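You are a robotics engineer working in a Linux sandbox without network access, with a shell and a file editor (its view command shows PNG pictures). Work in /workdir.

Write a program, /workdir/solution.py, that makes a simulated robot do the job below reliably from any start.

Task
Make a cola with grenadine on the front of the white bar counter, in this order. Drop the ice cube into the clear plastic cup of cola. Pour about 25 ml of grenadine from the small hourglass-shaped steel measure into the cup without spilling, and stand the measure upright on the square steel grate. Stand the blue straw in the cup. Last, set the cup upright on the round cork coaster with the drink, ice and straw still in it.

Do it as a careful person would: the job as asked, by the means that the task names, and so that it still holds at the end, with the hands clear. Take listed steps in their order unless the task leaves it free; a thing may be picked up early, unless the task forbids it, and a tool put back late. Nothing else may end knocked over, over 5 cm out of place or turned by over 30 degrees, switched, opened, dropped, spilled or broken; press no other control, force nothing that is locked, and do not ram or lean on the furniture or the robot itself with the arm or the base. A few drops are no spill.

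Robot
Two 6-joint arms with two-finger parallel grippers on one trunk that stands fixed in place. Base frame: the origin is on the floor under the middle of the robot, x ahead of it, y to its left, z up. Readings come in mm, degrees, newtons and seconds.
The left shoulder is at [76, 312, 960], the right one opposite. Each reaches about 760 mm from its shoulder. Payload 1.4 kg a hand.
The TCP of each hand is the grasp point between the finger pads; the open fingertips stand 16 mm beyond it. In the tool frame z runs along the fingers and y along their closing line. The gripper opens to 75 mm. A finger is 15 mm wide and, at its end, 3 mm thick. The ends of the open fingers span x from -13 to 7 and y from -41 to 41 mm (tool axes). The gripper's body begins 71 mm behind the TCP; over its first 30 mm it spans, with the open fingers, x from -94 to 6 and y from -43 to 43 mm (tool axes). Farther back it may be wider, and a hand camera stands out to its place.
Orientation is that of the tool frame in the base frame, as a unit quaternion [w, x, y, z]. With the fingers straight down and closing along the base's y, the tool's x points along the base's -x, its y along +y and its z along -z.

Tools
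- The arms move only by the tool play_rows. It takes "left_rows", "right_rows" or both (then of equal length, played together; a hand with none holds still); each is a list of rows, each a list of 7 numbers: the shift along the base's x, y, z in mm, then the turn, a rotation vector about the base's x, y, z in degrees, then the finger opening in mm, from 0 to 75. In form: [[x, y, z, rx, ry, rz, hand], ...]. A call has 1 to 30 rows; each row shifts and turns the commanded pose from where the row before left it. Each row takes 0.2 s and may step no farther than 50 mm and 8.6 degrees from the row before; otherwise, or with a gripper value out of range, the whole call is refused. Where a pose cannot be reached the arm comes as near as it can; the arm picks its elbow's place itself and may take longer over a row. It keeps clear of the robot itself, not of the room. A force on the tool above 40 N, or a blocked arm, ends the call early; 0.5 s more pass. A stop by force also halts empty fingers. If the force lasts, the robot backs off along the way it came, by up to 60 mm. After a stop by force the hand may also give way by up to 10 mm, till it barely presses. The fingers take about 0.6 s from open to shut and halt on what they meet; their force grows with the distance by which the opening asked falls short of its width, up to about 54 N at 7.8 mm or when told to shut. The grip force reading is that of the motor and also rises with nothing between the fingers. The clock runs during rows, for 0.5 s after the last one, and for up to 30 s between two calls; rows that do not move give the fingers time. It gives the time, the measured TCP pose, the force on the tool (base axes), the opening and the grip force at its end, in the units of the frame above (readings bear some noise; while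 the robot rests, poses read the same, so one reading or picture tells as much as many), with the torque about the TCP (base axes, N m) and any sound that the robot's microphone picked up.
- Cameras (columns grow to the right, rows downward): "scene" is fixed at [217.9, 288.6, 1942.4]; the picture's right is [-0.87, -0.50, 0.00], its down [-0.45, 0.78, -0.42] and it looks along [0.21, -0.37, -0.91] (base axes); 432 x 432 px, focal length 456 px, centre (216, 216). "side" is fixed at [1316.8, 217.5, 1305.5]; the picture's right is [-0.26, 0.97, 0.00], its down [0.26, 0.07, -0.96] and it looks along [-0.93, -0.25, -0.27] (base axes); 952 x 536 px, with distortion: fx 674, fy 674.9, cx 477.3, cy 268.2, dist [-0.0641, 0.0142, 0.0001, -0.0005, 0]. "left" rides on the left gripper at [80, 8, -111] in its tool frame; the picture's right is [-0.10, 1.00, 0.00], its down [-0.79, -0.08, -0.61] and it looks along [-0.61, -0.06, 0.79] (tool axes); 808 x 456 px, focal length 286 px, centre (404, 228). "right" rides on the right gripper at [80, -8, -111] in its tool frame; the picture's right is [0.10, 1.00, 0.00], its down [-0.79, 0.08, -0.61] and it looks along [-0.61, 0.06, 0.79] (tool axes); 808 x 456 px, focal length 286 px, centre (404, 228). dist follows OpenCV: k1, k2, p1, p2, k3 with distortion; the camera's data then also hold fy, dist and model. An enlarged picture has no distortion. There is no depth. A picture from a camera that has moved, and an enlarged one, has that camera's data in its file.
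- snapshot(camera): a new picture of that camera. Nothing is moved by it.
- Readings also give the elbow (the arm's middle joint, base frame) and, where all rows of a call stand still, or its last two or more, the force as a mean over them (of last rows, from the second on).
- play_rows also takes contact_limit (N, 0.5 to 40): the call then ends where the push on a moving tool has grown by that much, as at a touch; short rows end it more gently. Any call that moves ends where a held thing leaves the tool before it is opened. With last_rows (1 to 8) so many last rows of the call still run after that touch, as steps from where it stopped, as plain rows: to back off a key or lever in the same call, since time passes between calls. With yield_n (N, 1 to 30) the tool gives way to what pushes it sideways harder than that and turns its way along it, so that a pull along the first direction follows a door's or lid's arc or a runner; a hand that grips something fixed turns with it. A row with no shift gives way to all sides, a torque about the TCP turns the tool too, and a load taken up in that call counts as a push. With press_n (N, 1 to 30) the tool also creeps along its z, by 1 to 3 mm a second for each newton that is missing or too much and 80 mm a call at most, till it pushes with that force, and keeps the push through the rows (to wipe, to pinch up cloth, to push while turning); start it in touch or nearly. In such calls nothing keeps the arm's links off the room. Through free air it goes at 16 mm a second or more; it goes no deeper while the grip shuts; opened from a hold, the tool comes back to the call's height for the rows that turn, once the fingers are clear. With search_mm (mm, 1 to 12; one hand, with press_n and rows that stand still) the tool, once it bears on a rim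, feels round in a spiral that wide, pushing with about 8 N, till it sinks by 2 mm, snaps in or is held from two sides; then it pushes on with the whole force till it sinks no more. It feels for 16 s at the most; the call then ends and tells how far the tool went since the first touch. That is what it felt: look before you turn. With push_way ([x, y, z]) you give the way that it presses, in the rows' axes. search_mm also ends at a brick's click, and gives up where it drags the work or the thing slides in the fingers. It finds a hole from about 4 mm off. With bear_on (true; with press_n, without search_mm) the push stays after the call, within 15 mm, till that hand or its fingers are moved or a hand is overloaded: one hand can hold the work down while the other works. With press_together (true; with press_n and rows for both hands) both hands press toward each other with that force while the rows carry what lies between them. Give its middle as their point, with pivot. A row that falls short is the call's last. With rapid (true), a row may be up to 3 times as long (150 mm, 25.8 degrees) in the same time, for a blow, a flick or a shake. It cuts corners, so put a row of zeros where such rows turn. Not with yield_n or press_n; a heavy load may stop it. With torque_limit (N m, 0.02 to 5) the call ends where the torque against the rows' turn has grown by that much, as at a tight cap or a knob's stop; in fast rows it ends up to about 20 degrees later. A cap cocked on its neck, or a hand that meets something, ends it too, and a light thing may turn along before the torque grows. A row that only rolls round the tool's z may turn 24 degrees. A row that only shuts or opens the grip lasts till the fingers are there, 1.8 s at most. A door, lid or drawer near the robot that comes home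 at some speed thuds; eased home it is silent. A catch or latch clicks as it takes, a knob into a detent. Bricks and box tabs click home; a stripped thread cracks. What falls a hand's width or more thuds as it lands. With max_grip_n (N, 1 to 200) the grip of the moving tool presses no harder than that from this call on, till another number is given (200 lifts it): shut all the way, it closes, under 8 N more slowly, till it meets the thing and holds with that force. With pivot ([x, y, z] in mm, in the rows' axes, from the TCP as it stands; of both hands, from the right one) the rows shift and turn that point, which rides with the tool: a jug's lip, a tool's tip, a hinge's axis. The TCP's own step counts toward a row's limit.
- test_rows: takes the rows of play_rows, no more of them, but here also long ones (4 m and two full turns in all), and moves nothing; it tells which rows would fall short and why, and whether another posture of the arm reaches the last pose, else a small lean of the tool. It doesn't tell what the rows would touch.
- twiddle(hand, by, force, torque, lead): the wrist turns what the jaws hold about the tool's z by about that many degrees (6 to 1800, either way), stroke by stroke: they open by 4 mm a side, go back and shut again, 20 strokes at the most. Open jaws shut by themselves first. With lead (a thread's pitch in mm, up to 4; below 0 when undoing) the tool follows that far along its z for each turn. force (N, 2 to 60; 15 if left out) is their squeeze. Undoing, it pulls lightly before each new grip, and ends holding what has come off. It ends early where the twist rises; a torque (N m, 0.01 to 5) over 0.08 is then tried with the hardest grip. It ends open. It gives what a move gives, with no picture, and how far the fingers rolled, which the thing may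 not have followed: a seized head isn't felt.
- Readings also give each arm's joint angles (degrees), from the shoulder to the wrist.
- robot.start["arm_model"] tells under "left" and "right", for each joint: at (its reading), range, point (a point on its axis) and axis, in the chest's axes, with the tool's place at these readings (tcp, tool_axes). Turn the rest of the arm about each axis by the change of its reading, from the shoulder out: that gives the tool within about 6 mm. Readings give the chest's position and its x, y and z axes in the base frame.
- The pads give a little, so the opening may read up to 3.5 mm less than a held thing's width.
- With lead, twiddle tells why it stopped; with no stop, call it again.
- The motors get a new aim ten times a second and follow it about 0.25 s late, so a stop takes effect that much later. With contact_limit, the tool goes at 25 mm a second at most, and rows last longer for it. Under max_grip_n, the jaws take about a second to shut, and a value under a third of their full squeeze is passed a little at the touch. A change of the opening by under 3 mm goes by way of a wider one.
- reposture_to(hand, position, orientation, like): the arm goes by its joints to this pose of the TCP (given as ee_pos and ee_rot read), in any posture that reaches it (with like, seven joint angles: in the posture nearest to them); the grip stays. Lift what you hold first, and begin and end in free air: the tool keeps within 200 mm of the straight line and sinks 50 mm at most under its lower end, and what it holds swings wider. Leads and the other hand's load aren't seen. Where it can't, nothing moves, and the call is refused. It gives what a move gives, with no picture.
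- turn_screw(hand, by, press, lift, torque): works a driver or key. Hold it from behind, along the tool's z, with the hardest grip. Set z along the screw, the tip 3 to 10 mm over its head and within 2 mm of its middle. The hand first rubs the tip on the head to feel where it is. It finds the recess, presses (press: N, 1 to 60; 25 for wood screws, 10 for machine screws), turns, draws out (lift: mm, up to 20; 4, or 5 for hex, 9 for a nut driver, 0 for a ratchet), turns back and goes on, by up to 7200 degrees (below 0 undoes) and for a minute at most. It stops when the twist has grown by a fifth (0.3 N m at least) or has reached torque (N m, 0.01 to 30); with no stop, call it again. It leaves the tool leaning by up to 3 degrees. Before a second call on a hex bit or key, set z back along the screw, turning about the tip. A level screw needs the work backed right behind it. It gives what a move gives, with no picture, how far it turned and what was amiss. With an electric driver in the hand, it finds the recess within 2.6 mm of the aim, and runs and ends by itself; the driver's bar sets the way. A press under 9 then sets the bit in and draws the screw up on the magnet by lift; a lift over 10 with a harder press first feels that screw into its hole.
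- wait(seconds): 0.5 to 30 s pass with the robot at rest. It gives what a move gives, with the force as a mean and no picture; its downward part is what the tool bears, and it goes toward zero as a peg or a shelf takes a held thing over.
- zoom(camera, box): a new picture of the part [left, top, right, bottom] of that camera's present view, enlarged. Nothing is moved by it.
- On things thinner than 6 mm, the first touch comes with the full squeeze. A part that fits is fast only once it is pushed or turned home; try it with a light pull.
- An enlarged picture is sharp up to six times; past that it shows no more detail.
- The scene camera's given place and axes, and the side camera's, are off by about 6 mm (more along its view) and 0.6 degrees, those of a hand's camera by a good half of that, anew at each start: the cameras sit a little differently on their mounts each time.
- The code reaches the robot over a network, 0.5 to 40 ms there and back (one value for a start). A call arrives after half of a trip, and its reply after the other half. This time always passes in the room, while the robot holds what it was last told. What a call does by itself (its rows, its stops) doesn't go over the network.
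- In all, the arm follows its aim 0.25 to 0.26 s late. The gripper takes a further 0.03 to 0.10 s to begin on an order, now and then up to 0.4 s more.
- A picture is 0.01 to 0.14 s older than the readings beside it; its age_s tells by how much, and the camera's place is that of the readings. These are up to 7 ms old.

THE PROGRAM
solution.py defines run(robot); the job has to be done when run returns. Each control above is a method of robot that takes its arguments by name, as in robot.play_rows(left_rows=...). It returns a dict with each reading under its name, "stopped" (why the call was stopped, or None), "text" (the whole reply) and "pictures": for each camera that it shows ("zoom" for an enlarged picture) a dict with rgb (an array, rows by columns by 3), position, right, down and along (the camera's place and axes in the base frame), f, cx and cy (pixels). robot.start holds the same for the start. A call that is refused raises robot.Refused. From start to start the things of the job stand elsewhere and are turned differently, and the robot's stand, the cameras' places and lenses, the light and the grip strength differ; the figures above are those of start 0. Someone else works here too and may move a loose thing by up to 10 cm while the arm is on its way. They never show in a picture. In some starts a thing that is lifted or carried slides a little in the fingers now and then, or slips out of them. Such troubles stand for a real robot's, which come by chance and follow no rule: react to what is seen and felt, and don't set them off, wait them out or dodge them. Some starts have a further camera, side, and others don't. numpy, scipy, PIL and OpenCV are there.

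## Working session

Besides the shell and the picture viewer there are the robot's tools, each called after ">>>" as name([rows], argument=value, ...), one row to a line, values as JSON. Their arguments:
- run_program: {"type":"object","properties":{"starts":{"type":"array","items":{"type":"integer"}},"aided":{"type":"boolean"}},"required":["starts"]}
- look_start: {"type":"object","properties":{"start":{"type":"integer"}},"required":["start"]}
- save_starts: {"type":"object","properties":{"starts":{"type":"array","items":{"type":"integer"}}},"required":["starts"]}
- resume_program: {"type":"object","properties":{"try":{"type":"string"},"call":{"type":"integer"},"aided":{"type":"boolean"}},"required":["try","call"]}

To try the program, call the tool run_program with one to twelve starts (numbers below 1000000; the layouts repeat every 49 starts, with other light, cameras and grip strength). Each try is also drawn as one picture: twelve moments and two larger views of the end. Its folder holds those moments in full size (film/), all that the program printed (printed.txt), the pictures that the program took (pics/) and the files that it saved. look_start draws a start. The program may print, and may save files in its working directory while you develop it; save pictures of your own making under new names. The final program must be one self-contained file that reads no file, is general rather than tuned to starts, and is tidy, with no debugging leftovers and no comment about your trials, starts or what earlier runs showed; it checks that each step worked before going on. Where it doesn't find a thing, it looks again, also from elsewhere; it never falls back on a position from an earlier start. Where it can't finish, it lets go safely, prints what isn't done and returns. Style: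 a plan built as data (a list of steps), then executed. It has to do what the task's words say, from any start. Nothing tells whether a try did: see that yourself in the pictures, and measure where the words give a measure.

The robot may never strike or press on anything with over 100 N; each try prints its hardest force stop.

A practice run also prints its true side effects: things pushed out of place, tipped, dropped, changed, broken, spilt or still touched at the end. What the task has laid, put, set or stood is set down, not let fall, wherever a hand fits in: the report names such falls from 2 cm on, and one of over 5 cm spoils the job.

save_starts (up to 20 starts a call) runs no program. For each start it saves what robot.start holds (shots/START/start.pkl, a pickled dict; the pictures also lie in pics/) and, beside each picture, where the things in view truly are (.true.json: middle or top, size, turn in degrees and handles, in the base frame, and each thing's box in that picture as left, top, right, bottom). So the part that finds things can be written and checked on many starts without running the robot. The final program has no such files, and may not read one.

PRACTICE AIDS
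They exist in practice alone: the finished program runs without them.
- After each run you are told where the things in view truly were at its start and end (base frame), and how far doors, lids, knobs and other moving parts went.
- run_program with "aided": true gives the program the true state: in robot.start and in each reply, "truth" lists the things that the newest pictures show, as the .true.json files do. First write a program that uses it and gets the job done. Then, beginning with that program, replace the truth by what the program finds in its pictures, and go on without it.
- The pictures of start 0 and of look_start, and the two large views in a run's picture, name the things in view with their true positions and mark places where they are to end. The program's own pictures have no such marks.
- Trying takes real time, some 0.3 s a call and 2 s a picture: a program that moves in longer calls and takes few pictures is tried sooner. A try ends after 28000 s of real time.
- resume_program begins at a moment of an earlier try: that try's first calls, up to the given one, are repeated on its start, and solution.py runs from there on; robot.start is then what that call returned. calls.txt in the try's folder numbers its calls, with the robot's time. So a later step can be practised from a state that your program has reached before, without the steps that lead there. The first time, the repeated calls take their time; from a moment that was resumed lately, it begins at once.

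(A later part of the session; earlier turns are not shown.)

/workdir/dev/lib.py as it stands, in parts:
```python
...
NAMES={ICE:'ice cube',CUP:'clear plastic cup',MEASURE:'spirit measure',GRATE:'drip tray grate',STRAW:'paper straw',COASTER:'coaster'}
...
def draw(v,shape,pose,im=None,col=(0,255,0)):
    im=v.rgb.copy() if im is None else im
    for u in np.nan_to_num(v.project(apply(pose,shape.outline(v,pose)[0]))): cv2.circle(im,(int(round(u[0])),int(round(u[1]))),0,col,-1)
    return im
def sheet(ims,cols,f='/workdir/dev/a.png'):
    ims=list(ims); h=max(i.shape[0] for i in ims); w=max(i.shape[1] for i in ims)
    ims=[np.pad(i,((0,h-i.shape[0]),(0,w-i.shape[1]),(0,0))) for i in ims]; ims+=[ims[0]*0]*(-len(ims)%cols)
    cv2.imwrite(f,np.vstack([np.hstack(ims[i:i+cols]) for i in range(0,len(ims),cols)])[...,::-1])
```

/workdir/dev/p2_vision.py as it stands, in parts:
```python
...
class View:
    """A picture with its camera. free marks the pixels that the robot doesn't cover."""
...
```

```bash
cd /workdir/dev; cat p7_task.py dbg.py x1.py build.sh
```

```text
# ---------------------------------------------------------------- handling

class Bartender(Planner):
    """Picks things up and puts them where they belong."""

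    def needed(self, way, purpose):
        if way is None:
            raise Setback(f"no hand can {purpose} from here")
        return way

    def look(self, arm):
        """A picture from a hand, which also corrects its calibration and its hold."""
        view = arm.look()
        self.sight(arm, view)
        if arm.grasp:
            pose, score = fit([view], arm.held, arm.tool @ arm.hold, arm.grasp.slack, pivot=arm.tool)
            if score > self.LEAST_HAND_SCORE[arm.held]:
                arm.hold = np.linalg.inv(arm.tool) @ pose
        return view

    def pick(self, grasp, arm, tool):
        shape, purpose = grasp.shape, f"pick up the {grasp.shape.name}"
        arm.opening = grasp.opening
        for stop in (0, 2):
            arm.travel(self.needed(self.way_to_pick(arm, grasp, tool), purpose).joints[stop], self.things)
            self.watch(shape, self.look(arm))
        way = self.needed(self.way_to_pick(arm, grasp, tool), purpose)
        if length(way.joints[2] - arm.joints) > 4:
            arm.travel(way.joints[2], self.things)
        if shape is STRAW:
            arm.follow(way.joints[3:-1], GENTLE)
            arm.lower(way.joints[-1])
        else:
            arm.follow(way.joints[3:], GENTLE)
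            arm.settle(way.joints[-1])
        arm.grip(0, grasp.force)
        if not grasp.holds(arm.width):
            arm.grip(grasp.opening)
            raise Setback(f"the fingers missed the {shape.name}")
        missed = np.linalg.inv(arm.tool) @ arm.chain.tool(way.joints[-1])
        missed[Y, 3] = 0
        arm.grasp, arm.hold = grasp, missed @ np.linalg.inv(tool)
        self.lift_out(shape)
        arm.follow(raised(arm.joints, np.array([15, 30])), GENTLE)
        self.look(arm)

    def lift_out(self, shape):
        del self.things[shape]
        if shape in self.loose:
            self.loose.remove(shape)
        if shape is CUP:
            self.things.pop(STRAW, None)

    def release(self, arm, opening):
        self.things[arm.held] = arm.tool @ arm.hold
        arm.grasp, arm.droop = None, np.zeros(6)
        arm.grip(opening)
        arm.withdraw(self.things)

    def set_down(self, arm, way):
        grasp = arm.grasp
        arm.travel(way.joints[0], self.things)
        arm.lower(way.joints[-1])
        self.release(arm, grasp.opening)
        self.park()
        self.things[grasp.shape] = arm.chain.tool(way.joints[-1]) @ arm.hold

    def put_on_counter(self, arm):
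        shape = arm.held
        self.set_down(arm, self.needed(self.way_to_counter(arm, arm.hold, arm.grasp), f"put the {shape.name} down"))
        self.loose.append(shape)

    def fetch(self, grasp, way, later=None):
        """Get a thing into a hand that can go a way with it, changing hands by way of the counter if need be."""
        def to_counter(arm, hold):
            return self.way_to_counter(arm, hold, grasp)

        for _ in range(3):
            if not any(arm.grasp is grasp for arm in self.arms):
                for shape in self.loose:
                    self.watch(shape)
                choice = self.choose(grasp, way, later) or self.choose(grasp, to_counter)
                self.pick(grasp, *self.needed(choice, f"pick up the {grasp.shape.name}"))
            arm = next(arm for arm in self.arms if arm.grasp is grasp)
            if way(arm, arm.hold):
                return arm
            self.put_on_counter(arm)
        raise Setback(f"no hand gets the {grasp.shape.name} to its place")

    def bring(self, grasp, target, way, later=None):
        """Fetch a thing and hold it where a way begins, with the target freshly seen. Gives the arm and the way."""
        arm, purpose = self.fetch(grasp, way, later), f"reach the {target.name}"
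        arm.travel(way(arm, arm.hold).joints[0], self.things)
        self.watch(target, self.look(arm))
        final = self.needed(way(arm, arm.hold), purpose)
        if length(final.joints[0] - arm.joints) > 1:
            arm.travel(final.joints[0], self.things)
        return arm, final

    def drop_ice(self):
        arm, way = self.bring(ICE_GRASP, CUP, self.way_to_drop_ice)
        arm.settle(way.joints[0])
        arm.follow(way.joints[1:], GENTLE)
        arm.grasp = None
        arm.grip(38)
        arm.follow(way.joints[::-1], STEADY)
        arm.look()
        self.park()

    def pour(self):
        arm, way = self.bring(MEASURE_GRASP, CUP, self.way_to_pour, self.way_to_grate)
        arm.settle(way.joints[0])
        arm.follow(way.joints[1:], (7, 2.4))
        self.robot.wait(seconds=3)
        self.look(arm)
        arm.follow(way.joints[::-1], STEADY)
        self.robot.wait(seconds=1)

    def stand_measure(self):
        self.set_down(*self.bring(MEASURE_GRASP, GRATE, self.way_to_grate))
        self.loose.remove(GRATE)

    def insert_straw(self):
        arm, way = self.bring(STRAW_GRASP, CUP, self.way_to_insert)
        arm.settle(way.joints[0])
        arm.follow(way.joints[1:-1], GENTLE)
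        arm.lower(way.joints[-1])
        self.release(arm, 24)
        self.park()

    def serve(self):
        self.set_down(*self.bring(CUP_GRASP, COASTER, self.way_to_coaster))

    def check_ice(self):
        pass

    def check_level(self):
        pass

    def check_measure(self):
        self.watch(MEASURE)

    def check_straw(self):
        """Find the straw, which has to stand on the cup's floor and lean on its rim."""
        cup = shift(place(self.things[CUP]))
        view = self.close_up(apply(cup, cone((CUP_LIP, 0), (80, 140))))
        blue = view.logs[..., 2] - view.logs[..., 0]
        blue = blur(np.clip(blue - np.median(blue), 0, 0.5) / 0.5, 2)
        stations, weights = np.linspace(40, 175, 46), np.where(np.linspace(40, 175, 46) < STRAW_LENGTH, 1, -1)

        def poses(values):
            foot = vectors(values[:, 0], values[:, 1], 3)
            axis = apply(about(Z, values[:, 2]), np.array([[CUP_WALL - 4, 0, CUP_HEIGHT]]))[:, 0] - foot
            rise = np.degrees(np.arcsin(axis[:, Z] / length(axis)))
            return cup @ shift(foot) @ about(Z, bearing(axis)) @ about(Y, -rise)

        def score(values):
            seen = sample(blue, view.project(apply(poses(values), vectors(stations, 0, 0))))
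            return seen @ weights / (weights > 0).sum() - 0.1 * np.maximum(0, length(values[:, :2]) - CUP_FOOT + 3)

        guesses = np.column_stack(grid(range(-24, 25, 4), range(-24, 25, 4), range(0, 360, 5)))
        guess = guesses[np.argmax(score(guesses))]
        best = guess + climb(lambda offsets: score(guess + offsets), np.diag([9.0, 9, 16]), 300, 4)[0][None]
        self.straw_score = score(best)[0]
        if score(best)[0] < 0.5:
            self.things.pop(STRAW, None)
            self.loose.append(STRAW)
            raise Setback("the straw isn't in the cup")
        self.things[STRAW] = poses(best)[0] @ shift((STRAW_LENGTH / 2, 0, -STRAW_WIDTH / 2))

    def check_cup(self):
        self.watch(CUP)
        self.check_straw()

    def recover(self):
        """After a setback: get the hands clear and look at everything anew."""
        for arm in self.arms:
            if arm.grasp and not arm.grasp.holds(arm.width):
                self.loose.append(arm.held)
                arm.grasp = None
            if not arm.grasp and np.abs(arm.joints[1:] - PARK[1:]).max() > 8:
                arm.withdraw(self.things)
        self.survey()

    def let_go(self):
        for arm in self.arms:
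            with suppress(Setback):
                if arm.grasp:
                    self.put_on_counter(arm)
        with suppress(Setback):
            self.park()


# -------------------------------------------------------------------- plan

@dataclass(frozen=True)
class Step:
    words: str
    action: Callable
    check: Callable = None      # where the action doesn't check itself


PLAN = [
    Step("raise the arms", Bartender.unfold),
    Step("find the things", Bartender.survey),
    Step("calibrate the arms", Bartender.calibrate_arms),
    Step("drop the ice cube into the cup", Bartender.drop_ice, Bartender.check_ice),
    Step("pour the grenadine into the cup", Bartender.pour, Bartender.check_level),
    Step("stand the measure on the grate", Bartender.stand_measure, Bartender.check_measure),
    Step("stand the straw in the cup", Bartender.insert_straw, Bartender.check_straw),
    Step("set the cup on the coaster", Bartender.serve, Bartender.check_cup),
]
ATTEMPTS = 4


def carry_out(bar, step):
    """Tells whether the step has worked."""
    for attempt in range(ATTEMPTS):
        try:
            if attempt:
                bar.recover()
            step.action(bar)
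            if step.check:
                step.check(bar)
            return True
        except (Setback, bar.robot.Refused) as setback:
            print(f"Trying to {step.words}: {setback}.")
    return False


def run(robot):
    bar = Bartender(robot)
    for index, step in enumerate(PLAN):
        if not carry_out(bar, step):
            bar.let_go()
            print("Not done: " + "; ".join(rest.words for rest in PLAN[index:]) + ".")
            return
    print("The drink stands on the coaster.")


# ======== dev instrumentation (not part of the final program)
import pickle, time, traceback, io, sys
np.set_printoptions(precision=1, suppress=True, linewidth=200)
_N = {'ice cube': ICE, 'clear plastic cup': CUP, 'spirit measure': MEASURE, 'drip tray grate': GRATE, 'paper straw': STRAW, 'coaster': COASTER}
class D:
    truth = {}; t = 0; bar = None; n = 0; side = False; robot = None; keep = []; told = {}; sidepic = None; moves = []; resume = None; calibrated = False; W = None; log = open('log.txt', 'w')
def say(*a): print(f'[{D.t:.0f}]', *a, file=D.log, flush=True)
def tell(*a): say(*a); print(f'[{D.t:.0f}]', *a)
class Proxy:
    def __init__(s, r): s._r = r; s.start = r.start; s.Refused = r.Refused; s.calls = 0; s._note(r.start)
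    def _note(s, r):
        D.t = r.get('time', D.t)
        for t in r.get('truth') or []:
            k = _N.get(t['name'])
            if not k: continue
            D.truth[k] = t; old = D.told.setdefault(k, t)
            held = D.bar and any(a.held is k or (a.held is CUP and k in (ICE, STRAW)) for a in D.bar.arms)
            if held or (k is ICE and D.bar and ICE not in D.bar.loose): D.told[k] = t
            elif length(np.subtract(t['centre'], old['centre'])) > 2.5:
                say('  MOVED', k.name, np.subtract(t['centre'], old['centre']), 'tilt', t.get('tilt'), 'hands', [int(length(place(a.tool) - old['centre'])) for a in D.bar.arms] if D.bar else '', 'call', s.calls); D.told[k] = t
        for k, v in r.items():
            if 'out of reach' in k or 'sound' in k or 'heard' in k or 'micro' in k: say('  reply', k[:40], str(v)[:150])
        if r.get('stopped'): tell('  STOPPED', r['stopped'])
        return r
    def __getattr__(s, name):
        f = getattr(s._r, name)
        def g(**k): s.calls += 1; return s._note(f(**k))
        return g
def rel(k):
    "true centre of k in the frame the program uses"
    t = D.truth.get(k)
    if not t: return None
    c = np.array(t['centre'])
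    return c + (np.r_[np.r_[c[:2] - D.W[0], 1] @ D.W[1], 0] if D.W else 0)
def align():
    ks = [k for k in D.bar.things if k in D.truth and k is not STRAW and length(place(D.bar.things[k])[:2] - D.truth[k]['centre'][:2]) < 15]
    if len(ks) < 3: return
    A = np.array([[*D.truth[k]['centre'][:2], 1] for k in ks]); B = np.array([place(D.bar.things[k])[:2] for k in ks]) - A[:, :2]
    m = A[:, :2].mean(0); D.W = m, np.linalg.lstsq(np.vstack([np.c_[A[:, :2] - m, A[:, 2]], [[40, 0, 0], [0, 40, 0]]]), np.vstack([B, np.zeros((2, 2))]), rcond=None)[0]
def centre(k, pose): return apply(pose, UP[None] * k.height / 2)[0]
def err(k, pose):
    if k not in D.truth: return k.name
    ax = X if k is STRAW else Z
    return f"{k.name} est-true {centre(k, pose) - rel(k)} tilt {np.degrees(np.arccos(min(1, abs(pose[Z, ax])))):.0f}/{D.truth[k].get('tilt')}"
def savepic(tag, view, marks=()):
    im = view.rgb.copy()
    for k, p in marks:
        for u in np.nan_to_num(view.project(apply(p, k.outline(view, p)[0])))[::2]: cv2.circle(im, (int(u[0] + .5), int(u[1] + .5)), 0 if len(im) < 440 else 1, (0, 255, 0), -1)
    D.n += 1; cv2.imwrite(f'd{D.n:03d}_{tag}.jpg', im[..., ::-1]); return D.n
def keep(tag, v, **more):
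    th = dict(D.bar.things)
    for a in D.bar.arms:
        if a.held: th[a.held] = a.tool @ a.hold
    D.keep.append(dict(tag=tag, t=D.t, n=D.n, rgb=v.rgb, focal=v.focal, centre=v.centre, pose=v.pose, free=v.free, things={k.name: p for k, p in th.items()}, truth={k.name: {**D.truth[k], 'rel': rel(k)} for k in D.truth}, **more))
def side(tag, point, half=110):
    if not D.side or not D.sidepic: return
    p = D.sidepic; v = View(p, camera_pose(p)); h = half * v.focal / length(point - place(v.pose))
    u = np.clip(v.project(np.array(point)[None])[0], (1.8 * h, h), np.array(p['rgb'].shape[1::-1]) - (1.8 * h, h))
    z = D.robot.zoom(camera='side', box=[int(u[0] - 1.77 * h), int(u[1] - h), int(u[0] + 1.77 * h), int(u[1] + h)])['pictures']['zoom']
    savepic('side_' + tag, View(z, camera_pose(z))); D.keep.append(dict(tag='side_' + tag, t=D.t, pic=z, truth={k.name: t for k, t in D.truth.items()}))
def wrap(owner, name):
    def deco(f):
        old = owner[name] if isinstance(owner, dict) else getattr(owner, name)
        new = lambda *a, **k: f(old, *a, **k)
        owner.__setitem__(name, new) if isinstance(owner, dict) else setattr(owner, name, new)
    return deco
@wrap(Bar, '__init__')
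def _(old, s, r): old(s, r); D.bar = s; D.sidepic = r.start['pictures'].get('side')
@wrap(Bar, 'sight')
def _(old, s, arm, view, *a):
    t0 = arm.tool; view.score = 0; n = len(arm.model.sightings); old(s, arm, view, *a)
    if D.calibrated:
        say('sight %.2f' % view.score, *(('chi %.1f' % length(arm.model.misfits[-1]), difference(arm.tool, t0)[:3]) if len(arm.model.sightings) > n else ()))
        keep('hand', view, side=arm.side, tool=arm.tool, held=arm.held and arm.held.name)
@wrap(Bar, 'close_up')
def _(old, s, *a): v = old(s, *a); keep('scene', v); return v
@wrap(Bar, 'mosaic')
def _(old, s):
    v = old(s); say('mosaic')
    if D.calibrated: keep('mosaic', v); savepic('mosaic', v)
    return v
_infind = []
@wrap(TopView, 'find')
def _(old, s, shape, *a):
    _infind.append(1); r = old(s, shape, *a); _infind.pop(); say('find %.2f' % r[1], err(shape, r[0])); return r
@wrap(globals(), 'fit')
def _(old, views, shape, pose, *a, **k):
    r = old(views, shape, pose, *a, **k)
    if not _infind and shape is not TIPS: say('held' if k.get('pivot') is not None else 'fit', 'scene' if views[0].rgb.shape[1] == 432 else 'hand', '%.2f' % r[1], difference(r[0], pose), err(shape, r[0]), 'pic', [savepic('fit', v, [(shape, r[0])]) for v in views])
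    return r
@wrap(Arm, 'steer')
def _(old, s, w, **k):
    pre = dict(q0=s.reading, lead0=s.lead, droop=s.droop); old(s, w, **k)
    D.moves.append(dict(**pre, side=s.side, held=s.held and s.held.name, goal=s.model.readings(w), cmd=s.nominal.solve(s.aim), q=s.reading, err=difference(s.tool, s.chain.tool(w[-1])), t=D.t, **k))
@wrap(Arm, 'settle')
def _(old, s, joints, *a):
    c = D.robot.calls; e0 = place(s.tool) - place(s.chain.tool(joints)); old(s, joints, *a); e = place(s.tool) - place(s.chain.tool(joints))
    say('settle', e0, '->', e, D.robot.calls - c)
@wrap(Arm, 'lower')
def _(old, s, joints):
    c = D.robot.calls; h = old(s, joints); say('lower', difference(s.tool, s.chain.tool(joints)), D.robot.calls - c, 'z', D.truth.get(s.held, {}).get('foot_top_z')); return h
@wrap(Arm, 'grip')
def _(old, s, opening, *a):
    t0 = s.tool; h = s.held
    if opening == 0: side('pre', place(s.tool))
    old(s, opening, *a); say('grip', opening, s.side, s.width, 'tcp', place(s.tool), 'shifted', difference(s.tool, t0)[:3], 'q', np.round(s.reading))
@wrap(Bartender, 'pick')
def _(old, s, g, arm, tool):
    say('pick', g.shape.name, arm.side, 'pitch %.0f' % np.degrees(np.arcsin(-tool[2, 2])), place(tool)); old(s, g, arm, tool); side('held', place(arm.tool) - 20 * UP); say('picked call', D.robot.calls, err(arm.held, arm.tool @ arm.hold))
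@wrap(Bartender, 'release')
def _(old, s, arm, *a):
    k = arm.held; side('release', place(arm.tool) - 40 * UP); say('release w', arm.width, err(k, arm.tool @ arm.hold), 'z', D.truth.get(k, {}).get('foot_top_z')); old(s, arm, *a); say('released', D.truth.get(k))
class Pk(pickle.Pickler):
    def persistent_id(s, o):
        if o is D.robot: return 'robot'
        if isinstance(o, (Shape, Grasp)): return next(k for k, v in globals().items() if v is o)
        if isinstance(o, type) and o.__name__ in globals() and globals()[o.__name__] is o and o.__module__ == Bar.__module__: return o.__name__
class Upk(pickle.Unpickler):
    def persistent_load(s, k): return D.robot if k == 'robot' else globals()[k]
def checkpoint(name):
    for v in (D.bar.overview, D.bar.landmarks.scene): v._fields = {}; v.__dict__.pop('logs', None)
    Pk(open(f'state_{name}.pkl', 'wb')).dump((D.bar, D.W, D.sidepic, D.robot.calls)); say('CHECKPOINT', name, 'call', D.robot.calls)
@wrap(globals(), 'carry_out')
def _(old, bar, step):
    i = PLAN.index(step)
    if i > 2: checkpoint(i)
    t0 = time.time(); r = old(bar, step); say('==', step.words, r, 'real %.0f' % (time.time() - t0))
    if i == 2:
        D.calibrated = True; align()
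        for a in bar.arms: say('cal', a.side, a.model.values[:6], a.model.values[12:18], 'chi', length(a.model.misfits))
    if i > 2 and i != 4 and CUP in bar.things: side('cup', place(bar.things[CUP]) + (41 if i < 6 else 70) * UP, 55 if i < 6 else 90)
    return r
@wrap(Setback, '__init__')
def _(old, s, *a): say('SETBACK', *a); old(s, *a)
_run = run
def _resumed(bar, i):
    for step in PLAN[i:]:
        if not carry_out(bar, step): return
def run(robot):
    D.robot = Proxy(robot); t0 = time.time()
    try:
        if D.resume:
            D.bar, D.W, D.sidepic, D.robot.calls = Upk(open(D.resume[0], 'rb')).load(); D.calibrated = True; _resumed(D.bar, D.resume[1])
        else: _run(D.robot)
    except Exception: traceback.print_exc(file=sys.stdout)
    tell('calls', D.robot.calls, 'real %.0f' % (time.time() - t0), 'cpu %.0f' % time.process_time())
    pickle.dump(D.keep, open('keep.pkl', 'wb')); pickle.dump(D.moves, open('moves.pkl', 'wb'))
D.side = True
@wrap(Bartender, 'bring')
def _(old, s, g, *a):
    r = old(s, g, *a); checkpoint('bring_' + g.shape.name.split()[0] + '_' + a[0].name); return r
@wrap(Arm, 'follow')
def _(old, s, path, pace):
    old(s, path, pace)
    if pace == (7, 2.4): side('pour', place(D.bar.things[CUP]) + 80 * UP, 100); say('pour', err(MEASURE, s.tool @ s.hold), s.width)
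@wrap(Bar, 'park')
def _(old, s, *a):
    old(s, *a)
    if CUP in s.things and D.calibrated: savepic('scene', s.close_up(apply(s.things[CUP], CUP.cloud)))
#!/bin/bash
cd /workdir/dev; cat p[0-9]_*.py > ../solution.py
if [ "$1" != final ]; then cat dbg.py ${2:-/dev/null} >> ../solution.py; fi
python -c "import ast;ast.parse(open('/workdir/solution.py').read())"; wc -l ../solution.py
```

```bash
cd /workdir; ls runs | tail -5; cat runs/013_start0/log.txt | cut -c1-220; cat runs/013_start0/printed.txt
```

```text
010_start0
011_start0
012_start0
012_start1
013_start0
[12] == raise the arms True real 22
[12] mosaic
[12] find 0.87 coaster est-true [10.9  2.1  0. ] tilt 0/0
[12] find 0.68 cup est-true [ 8.4  2.8 -0.5] tilt 0/0
[12] find 0.78 measure est-true [14.   5.8  0. ] tilt 0/0
[12] find 0.71 grate est-true [16.   1.5  0. ] tilt 0/0
[12] find 0.96 straw est-true [ 3.8  3.8 -0.5] tilt 90/90
[12] find 0.67 ice cube est-true [-2.6  7.7  0. ] tilt 0/0
[12] == find the things True real 10
[79] == calibrate the arms True real 140
[79] cal left [-0.2 -0.3 -0.   2.8  0.1  3.1] [ 0.1  4.5  1.6 -3.3 -0.5  4.8] chi [3.9 3.6 1.7 1.8 1.3]
[79] cal right [-0.  -0.  -0.3  2.7 -2.9  0.4] [ 6.7 -6.3  0.6  2.4 -5.2  0.6] chi [2.  1.4 1.2 2.  2.3]
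[79] CHECKPOINT 3 call 38
[79] fit scene 0.90 [ 0.2 -0.   0.   0.   0.   0. ] coaster est-true [0.2 0.2 0. ] tilt 0/0 pic [1]
[79] fit scene 0.73 [ 0.5 -0.3  0.   0.   0.   0. ] cup est-true [ 0.5 -0.5 -0.5] tilt 0/0 pic [2]
[79] fit scene 0.77 [ 0.1 -0.3  0.   0.   0.   0. ] measure est-true [ 0.2 -0.1  0. ] tilt 0/0 pic [3]
[79] fit scene 0.68 [ 0.3 -0.1  0.   0.   0.  -0.5] grate est-true [ 0.3 -0.2  0. ] tilt 0/0 pic [4]
[79] fit scene 0.96 [ 0.1 -0.  -0.   0.   0.  -0.6] straw est-true [-0.3  0.8 -0.5] tilt 90/90 pic [5]
[79] fit scene 0.83 [ 8.1 -2.5  0.   0.   0.   2. ] ice cube est-true [-0.6  0.5  0. ] tilt 0/0 pic [6]
[79] pick ice cube left pitch 72 [-2.5  0.  20.4]
[86] sight 0.75 chi 1.9 [-0.1 -1.2  0.1]
[86] fit hand 0.56 [-1.8  0.7  0.   0.   0.  -0.4] ice cube est-true [-4.9  0.8  0. ] tilt 0/0 pic [7]
[89] sight 0.75 chi 2.2 [-0.1 -0.2 -0.8]
[89] fit hand 0.60 [ 0.3  0.6 -0.   0.   0.   1.1] ice cube est-true [-5.4  1.2 -0. ] tilt 0/0 pic [8]
[93] settle [ 0.6 -0.2  0.4] -> [ 0.6 -0.2  0.4] 0
[96] grip 0 left 25.9 tcp [517.3 192.5 919.6] shifted [ 0.6  0.  -1.2] q [ 14.  42.  61.  61. 102.  39.]
[98] sight 0.90 chi 1.2 [ 0.1 -0.2 -0.3]
[98] held hand 0.48 [  6.    3.3  -2.4   8.9 -16.2   0. ] ice cube est-true [-2.2  1.9 -3.3] tilt 18/0 pic [10]
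[98] picked call 54 ice cube est-true [-2.2  1.9 -3.3] tilt 18/0
[104] sight 0.68 chi 1.9 [ 0.4  0.5 -0.9]
[104] held hand 0.60 [-2.3  1.7  2.6 -2.  -2.7 -0. ] ice cube est-true [-3.8 -0.2  0.8] tilt 29/7 pic [12]
[104] fit hand 0.58 [ 0.1 -0.9  0.   0.   0.   0. ] cup est-true [-3.3 -0.9 -0.5] tilt 0/0 pic [13]
[107] CHECKPOINT bring_ice_cup call 57
[107] settle [-0.4 -0.6 -1.4] -> [-0.4 -0.6 -1.4] 0
[110] grip 38 left 37.5 tcp [445.1  18.  991.4] shifted [-0.1  0.1  0.2] q [37. 35. 57. 60. 90. -3.]
[118] == drop the ice cube into the cup True real 101
[118] CHECKPOINT 4 call 64
[118] fit scene 0.91 [-0.1  0.   0.   0.   0.   0. ] coaster est-true [-3.8  0.9  0. ] tilt 0/0 pic [16]
[118] fit scene 0.70 [0.1 0.7 0.  0.  0.  0. ] cup est-true [-3.2 -0.2 -0.5] tilt 0/0 pic [17]
[118] fit scene 0.77 [0.1 0.  0.  0.  0.  0. ] measure est-true [-4.8  1.3  0. ] tilt 0/0 pic [18]
[118] fit scene 0.67 [-0.1  0.2 -0.   0.   0.   0. ] grate est-true [-4.   1.4 -0. ] tilt 0/0 pic [19]
[118] fit scene 0.97 [ 0.2  0.  -0.   0.   0.  -0.1] straw est-true [-3.8 -0.1 -0.5] tilt 90/90 pic [20]
[118] pick measure right pitch 25 [ 0.  0. 73.]
[123] sight 0.38 chi 2.5 [ 0.1 -2.   1.8]
[123] fit hand 0.30 [-1.2 -0.1  0.   0.   0.   0. ] measure est-true [-3.  -0.4  0. ] tilt 0/0 pic [21]
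[126] sight 0.38 chi 1.5 [ 0.1  0.1 -0.3]
[126] fit hand 0.32 [-0.4 -0.9  0.   0.   0.   0. ] measure est-true [-3.5 -1.9  0. ] tilt 0/0 pic [22]
[129] settle [-0.8 -0.1 -0.7] -> [-0.8 -0.1 -0.7] 0
[131] grip 0 right 41.8 tcp [ 640.1 -229.4  973.8] shifted [ 1.8 -0.4  1.5] q [  7.  28.  95. -11.  90.  -2.]
[133] sight 0.00
[133] held hand 0.41 [ 0.5  2.1  0.2  1.4 -0.1 -3.8] measure est-true [-2.9 -1.2  0.7] tilt 1/1 pic [24]
[133] picked call 79 measure est-true [-2.9 -1.2  0.7] tilt 1/1
[140] sight 0.32 chi 2.9 [ 1.1 -0.7 -0.5]
[140] held hand 0.40 [ 0.5  2.6 -0.1  4.8 -1.3  1. ] measure est-true [-2.8 -2.1  1.1] tilt 4/2 pic [26]
[140] fit hand 0.25 [0.2 5.8 0.  0.  0.  0. ] cup est-true [-1.1  4.2 -0.5] tilt 0/0 pic [27]
[140] fit scene 0.69 [-0.  -0.6  0.   0.   0.   0. ] cup est-true [-1.3 -2.3 -0.5] tilt 0/0 pic [28]
[143] CHECKPOINT bring_measure_cup call 83
[145] settle [ 1.8 -0.9 -2.6] -> [ 0.6 -0.2 -0.6] 2
[151] pour measure est-true [-1.6 -2.3  1.4] tilt 59/64 42.0
[155] sight 0.54 chi 0.9 [-0.3 -0.  -0.1]
[155] held hand 0.49 [-0.7 -1.9  3.2 -3.1 -5.  -4.5] measure est-true [-1.7 -2.8  1.2] tilt 64/64 pic [30]
[163] == pour the grenadine into the cup True real 266
[163] CHECKPOINT 5 call 91
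[172] sight 0.18
[172] held hand 0.41 [0.2 0.1 0.  0.2 0.5 2.6] measure est-true [-2.1 -1.7  2.4] tilt 1/0 pic [31]
[172] fit hand 0.25 [ 2.9  0.1 -0.   0.   0.  -0.6] grate est-true [ 0.6 -2.2 -0. ] tilt 0/0 pic [32]
[172] fit scene 0.66 [ 0.1 -1.5 -0.   0.   0.   0.1] grate est-true [-2.2 -3.7 -0. ] tilt 0/0 pic [33]
[175] CHECKPOINT bring_measure_grate call 96
[178] settle [-2.1  1.3 -0.9] -> [-2.1  1.3 -0.9] 0
[180] lower [ 4.7 -2.1  2.8 -0.4 -1.5 -0.1] 4 z [914.0, 1003.0]
[180] release w 42.0 measure est-true [-2.8 -2.   1.8] tilt 2/2 z [914.0, 1003.0]
[182] grip 75.0 right 74.7 tcp [ 459.7 -430.9  988.9] shifted [-0.  -0.5 -1.4] q [-18.  -9. 136. -17.  91.  -3.]
[184] released {'name': 'spirit measure', 'centre': [466.0, -431.0, 958.0], 'size': [44.0, 42.0, 88.0], 'yaw': -175.0, 'tilt': 0, 'foot_top_z': [914.0, 1002.0]}
[187] fit scene 0.60 [ 7.7 -2.7  0.  -0.   0.   0. ] measure est-true [-1.6 -2.5 -0. ] tilt 0/0 pic [36]
[187] == stand the measure on the grate True real 147
[187] CHECKPOINT 6 call 108
[187] fit scene 0.90 [ 0.1 -0.1  0.   0.   0.   0. ] coaster est-true [-2.1 -1.2  0. ] tilt 0/0 pic [38]
[187] fit scene 0.73 [0.1 0.9 0.  0.  0.  0. ] cup est-true [-1.5 -1.3 -0.5] tilt 0/0 pic [39]
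[187] fit scene 0.96 [-0.1 -0.  -0.   0.   0.  -0.1] straw est-true [-2.2 -0.7 -0.5] tilt 90/90 pic [40]
[187] pick straw left pitch 82 [60.2  0.  17.1]
[192] sight 0.85 chi 2.6 [ 0.5  0.  -0.4]
[192] fit hand 0.98 [ 0.2 -0.9  0.   0.   0.   0.1] straw est-true [-1.8 -1.9 -0.5] tilt 90/90 pic [41]
[195] sight 0.89 chi 3.1 [-0.  -0.1 -0.3]
[195] fit hand 0.98 [ 0.1 -0.4 -0.  -0.   0.  -0. ] straw est-true [-2.  -2.5 -0.5] tilt 90/90 pic [42]
[199] settle [ 0.  -0.1 -0.6] -> [ 0.  -0.1 -0.6] 0
[202] lower [-1.   0.4  0.1  0.   0.2 -0. ] 5 z None
[206] grip 0 left 6.0 tcp [483.7 273.1 917.4] shifted [2.8 0.7 0.1] q [ 4. 38. 68. 64. 91.  1.]
[208] sight 0.83 chi 1.2 [ 0.1  0.  -0. ]
[208] held hand 0.96 [-7.7 -0.1  2.4 -0.2 12.8  0. ] straw est-true [-8.1 -1.3  2.6] tilt 77/90 pic [44]
[208] picked call 126 straw est-true [-8.1 -1.3  2.6] tilt 77/90
[214] sight 0.00
[214] held hand 0.71 [ 7.9 -5.7  4.6 -2.9 -4.4  0. ] straw est-true [ 3.  -5.2 -0.2] tilt 6/178 pic [46]
[214] fit hand 0.00 [ 2.5 -2.7  0.   0.   0.   0. ] cup est-true [ 0.7 -4.4 -0.5] tilt 0/0 pic [47]
[214] fit scene 0.74 [-0.8 -0.1  0.   0.   0.   0. ] cup est-true [-2.6 -1.7 -0.5] tilt 0/0 pic [48]
[216] CHECKPOINT bring_straw_cup call 130
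[218] settle [ 1.5 -1.6  1.8] -> [0.5 0.7 1.3] 2
[223] settle [ 1.   0.8 -0.8] -> [ 1.   0.8 -0.8] 0
[225]   MOVED cup [3. 0. 0.] tilt 0 hands [102, 680] call 136
[225] lower [ 0.2 -0.9  1.2 -0.6 -0.8 -0.1] 4 z [904.0, 1054.0]
[225] release w 6.0 straw est-true [ 2.9 -6.4 -0.6] tilt 4/174 z [904.0, 1054.0]
[226]   MOVED straw [-29.  17. -11.] tilt 146 hands [67, 683] call 139
[226] grip 24 left 24.1 tcp [ 456.5   29.6 1038.3] shifted [ 0.8  0.6 -2.9] q [ 38.  11. 141. -79.  98.  -2.]
[228] released {'name': 'paper straw', 'centre': [450.0, 33.0, 968.0], 'size': [7.0, 7.0, 150.0], 'yaw': -125.0, 'tilt': 146, 'foot_top_z': [904.0, 1032.0]}
[234] == stand the straw in the cup True real 155
[234] CHECKPOINT 7 call 144
[234] fit scene 0.90 [-0.  0.  0.  0.  0.  0.] coaster est-true [-2.5 -1.3  0. ] tilt 0/0 pic [52]
[234] fit scene 0.69 [ 5. -1.  0.  0.  0.  0.] cup est-true [-1.6 -1.7 -0.5] tilt 0/0 pic [53]
[234] pick cup right pitch 69 [ -2.  -37.4  74. ]
[240] sight 0.62 chi 4.6 [-1.7 -0.1 -0.3]
[240] fit hand 0.59 [-0.8  1.8  0.   0.   0.   0. ] cup est-true [-3.3  0.2 -0.5] tilt 0/0 pic [54]
[244] sight 0.63 chi 4.5 [-1.5  1.   0.2]
[244] fit hand 0.63 [-1.  -0.5  0.   0.   0.   0. ] cup est-true [-5.5  0.1 -0.5] tilt 0/0 pic [55]
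[248] settle [-0.5  0.1 -0. ] -> [-0.5  0.1 -0. ] 0
[251]   MOVED cup [5. 0. 1.] tilt 1 hands [653, 47] call 153
[251]   MOVED straw [18.  5.  1.] tilt 146 hands [626, 54] call 153
[251] grip 0 right 4.6 tcp [455.3 -20.6 970.1] shifted [ 0.5  0.8 -3.9] q [35. 41. 50. 66. 96. 25.]
[253] sight 0.66 chi 1.8 [ 0.   0.1 -0. ]
[253] held hand 0.70 [ 2.6  0.2  0.9  0.6  0.8 13.2] cup est-true [-5.7  0.2  0.2] tilt 1/2 pic [57]
[253] picked call 156 cup est-true [-5.7  0.2  0.2] tilt 1/2
[258] sight 0.55 chi 3.6 [-0.  -0.2 -0. ]
[258] held hand 0.66 [  0.7  -0.6  -0.6  -1.6  -0.8 -19.9] cup est-true [-4.5  0.2 -0.6] tilt 2/2 pic [59]
[258] fit hand 0.55 [-1.7 -0.4  0.   0.   0.   0. ] coaster est-true [-6.9 -1.5  0. ] tilt 0/0 pic [60]
[261] CHECKPOINT bring_cup_coaster call 159
[264] settle [-0.6 -0.5 -0.9] -> [-0.6 -0.5 -0.9] 0
[267]   MOVED coaster [4. 1. 0.] tilt 0 hands [786, 80] call 165
[267] lower [ 2.6  1.   0.3  0.3 -0.4  0.1] 5 z [905.0, 989.0]
[267] release w 4.5 cup est-true [-4.2  1.7  0. ] tilt 1/1 z [905.0, 989.0]
[268] grip 34 right 34.1 tcp [ 418.8 -167.1  970.3] shifted [ 3.   1.  -4.9] q [19. 15. 90. 51. 87.  3.]
[270] released {'name': 'clear plastic cup', 'centre': [419.0, -134.0, 947.0], 'size': [82.0, 80.0, 82.0], 'yaw': 22.0, 'tilt': 0, 'foot_top_z': [906.0, 988.0]}
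[275] fit scene 0.73 [ 3.2 -2.   0.   0.   0.   0. ] cup est-true [-3.8 -2.4 -0.5] tilt 0/0 pic [63]
[275] == set the cup on the coaster True real 193
[275] calls 173 real 1046 cpu 51
The drink stands on the coaster.
[275] calls 173 real 1046 cpu 51
```

```bash
cd /workdir/dev; cat lib.py t16.py t21.py level.py tile.py; nproc; free -g
```

```text
import glob,pickle,time,sys
for _f in sorted(glob.glob('/workdir/dev/p[0-9]_*.py')): exec(compile(open(_f).read(),_f,'exec'))
np.set_printoptions(precision=2,suppress=True,linewidth=200)
NAMES={ICE:'ice cube',CUP:'clear plastic cup',MEASURE:'spirit measure',GRATE:'drip tray grate',STRAW:'paper straw',COASTER:'coaster'}
def mosaics():
    for d,rgb,f,c,M,th in pickle.load(open('/workdir/dev/mos.pkl','rb')):
        yield d,View(dict(rgb=rgb,f=f,cx=c[0]+.5,cy=c[1]+.5),M),th
def draw(v,shape,pose,im=None,col=(0,255,0)):
    im=v.rgb.copy() if im is None else im
    for u in np.nan_to_num(v.project(apply(pose,shape.outline(v,pose)[0]))): cv2.circle(im,(int(round(u[0])),int(round(u[1]))),0,col,-1)
    return im
def sheet(ims,cols,f='/workdir/dev/a.png'):
    ims=list(ims); h=max(i.shape[0] for i in ims); w=max(i.shape[1] for i in ims)
    ims=[np.pad(i,((0,h-i.shape[0]),(0,w-i.shape[1]),(0,0))) for i in ims]; ims+=[ims[0]*0]*(-len(ims)%cols)
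    cv2.imwrite(f,np.vstack([np.hstack(ims[i:i+cols]) for i in range(0,len(ims),cols)])[...,::-1])
from lib import *
# offline planning on all layouts
L=np.load('layouts.npy'); st=pickle.load(open('../shots/0/start.pkl','rb'))
class R: start=st
def bar_for(i):
    b=Bartender(R); b.things={s:shift((l[0],l[1],900))@about(Z,0 if s is STRAW else l[2]) for s,l in zip((ICE,CUP,MEASURE,GRATE,STRAW,COASTER),L[i])}
    for a in b.arms: a.reading=PARK.copy()
    return b
def plan(b,g,way,later,held,out):
    for _ in range(3):
        if held is None:
            held=b.choose(g,way,later) or b.choose(g,lambda a,h:b.way_to_counter(a,h,g))
            if not held: out.append('FAILpick'); return
            out.append(f"{g.shape.name[:2]}:{held[0].side[0]}{np.degrees(np.arcsin(-held[1][2,2])):.0f}/{b.way_to_pick(held[0],g,held[1]).cost:.0f}+{g.costs[np.argmin(np.abs(g.tools-held[1]).sum((1,2)))]:.0f}")
        arm,tool=held; hold=np.linalg.inv(tool); w=way(arm,hold)
        if w: out.append('>%.0f'%w.cost); return held
        b.things.pop(g.shape); w=b.way_to_counter(arm,hold,g)
        if not w: out.append('FAILrelay'); return
        b.things[g.shape]=arm.chain.tool(w.joints[-1])@hold; out.append(f'RELAY{place(b.things[g.shape])[:2].astype(int)}'); held=None
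    out.append('FAIL')
if __name__=='__main__':
  for i in eval(sys.argv[1]):
    b=bar_for(i); out=[]; t0=time.time(); only=sys.argv[2] if len(sys.argv)>2 else 'imsc'
    if 'i' in only: plan(b,ICE_GRASP,b.way_to_drop_ice,None,None,out)
    b.things.pop(ICE,0)
    if 'm' in only:
        h=plan(b,MEASURE_GRASP,b.way_to_pour,b.way_to_grate,None,out)
        if h: plan(b,MEASURE_GRASP,b.way_to_grate,None,h,out)
    b.things[MEASURE]=shift((0,0,14))@b.things[GRATE]
    if 's' in only: plan(b,STRAW_GRASP,b.way_to_insert,None,None,out)
    b.things.pop(STRAW,0)
    if 'c' in only: plan(b,CUP_GRASP,b.way_to_coaster,None,None,out)
    print(i,*out,'%.0fs'%(time.time()-t0),flush=True)
from lib import *
K=pickle.load(open(sys.argv[1],'rb'))
ims=[]
for i,k in enumerate(K):
    if k['tag']=='scene' and i in eval(sys.argv[2]):
        im=np.clip(k['rgb']*1.4,0,255).astype(np.uint8).copy(); cv2.putText(im,f"{i} t{k['t']:.0f}",(5,20),0,.6,(255,255,0),1); ims.append(im)
print([(i,k['tag'],int(k['t'])) for i,k in enumerate(K) if k['tag'] in('scene','hand')])
sheet(ims,5)
from lib import *
def level(pic,centre,show=None):
    "cola level from a side zoom: fit the cup, then find the front edge of the liquid"
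    v=View(pic,camera_pose(pic)); p=shift((*centre[:2],centre[2]-41))
    c=place(v.pose)-place(p); az=bearing(c); p=p@about(Z,az)
    p,s=fit([v],CUP,p,(0.01,10,10,0,0,0)); p,s=fit([v],CUP,p,(3,2,2,0,0,0))
    zs=np.arange(3,45,.1); an=np.radians(np.linspace(-55,55,60)); r=(CUP_FOOT-.5+(CUP_WALL-CUP_FOOT)*zs/81)[:,None]
    pts=np.stack([r*np.cos(an),r*np.sin(an),zs[:,None]+0*an],-1)
    prof=np.median(sample(blur(v.logs.mean(2),.8),v.project(apply(p,pts.reshape(-1,3))).reshape(len(zs),-1,2)),1)
    g=np.gradient(cv2.GaussianBlur(prof[:,None],(0,0),3)[:,0]); 
    return p,s,zs,prof,g,v
def vol(z): 
    r0=CUP_FOOT-.7; r=r0+(CUP_WALL-CUP_FOOT)*z/81; return np.pi*z*(r0*r0+r0*r+r*r)/3/1000
if __name__=='__main__':
    K=pickle.load(open(sys.argv[1],'rb')); ims=[]
    for i,k in enumerate(K):
        if k['tag'] in sys.argv[2:]:
            p,s,zs,prof,g,v=level(k['pic'],k['truth']['cup']['centre']); top=[j for j in np.argsort(-g) if 0<j<len(g)-1 and g[j]>=max(g[j-1],g[j+1])][:2]
            print(i,k['tag'],'fit %.2f'%s,[(round(float(zs[j]),1),round(float(g[j]*100),1),round(float(vol(zs[j])),1)) for j in top])
            im=draw(v,CUP,p); z=zs[top[0]]
            for u in v.project(apply(p,ring(CUP_FOOT-.5+(CUP_WALL-CUP_FOOT)*z/81,z))): cv2.circle(im,(int(u[0]+.5),int(u[1]+.5)),1,(255,0,0),-1)
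            ims.append(im[:,200:750])
    sheet(ims[:2]+ims[-2:],4)
import sys
from PIL import Image, ImageDraw
# usage: tile.py out cols scale files...
out=sys.argv[1]; cols=int(sys.argv[2]); sc=float(sys.argv[3]); ims=[]
for f in sys.argv[4:]:
    im=Image.open(f).convert('RGB')
    if sc>20: k=sc/im.width
    else: k=sc
    im=im.resize((int(im.width*k),int(im.height*k)),Image.LANCZOS)
    ImageDraw.Draw(im).text((3,3),'/'.join(f.split('/')[-3:]),fill=(255,255,0)); ims.append(im)
w=max(i.width for i in ims);h=max(i.height for i in ims)
M=Image.new('RGB',(w*cols,h*((len(ims)+cols-1)//cols)))
for k,i in enumerate(ims): M.paste(i,(k%cols*w,k//cols*h))
M.save(out)
2
               total        used        free      shared  buff/cache   available
Mem:               3           0           3           0           0           3
Swap:              0           0           0
```

```bash
cd /workdir/dev; rm -f a.png; cat > t22.py <<'E'
from lib import *
K=pickle.load(open(sys.argv[1],'rb')); S={s.name:s for s in NAMES}
def view_of(k):
    v=View(dict(rgb=k['rgb'],f=k['focal'],cx=k['centre'][0]+.5,cy=k['centre'][1]+.5),k['pose']); v.free=k['free']; return v
if __name__=='__main__':
  ims=[]
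  for i,k in enumerate(K):
    if k['tag']=='hand' and k['held']:
        v=view_of(k); s=S[k['held']]; im=draw(v,s,k['things'][s.name]); im=(im*(0.6+0.4*v.free[...,None])).astype(np.uint8)
        cv2.putText(im,f"{i} t{k['t']:.0f}",(5,20),0,.6,(255,255,0),1); ims.append(im[:,100:700]); print(i,k['t'],k['held'],v.rgb.shape)
  sheet(ims,3)
E
python t22.py ../runs/013_start0/keep.pkl
```

```text
9 98.1 ice cube (456, 808, 3)
11 103.5 ice cube (456, 808, 3)
22 133.4 measure (456, 808, 3)
24 139.8 measure (456, 808, 3)
27 154.6 measure (456, 808, 3)
28 172.1 measure (456, 808, 3)
40 207.8 straw (456, 808, 3)
42 214.4 straw (456, 808, 3)
53 253.3 cup (456, 808, 3)
55 257.9 cup (456, 808, 3)
```

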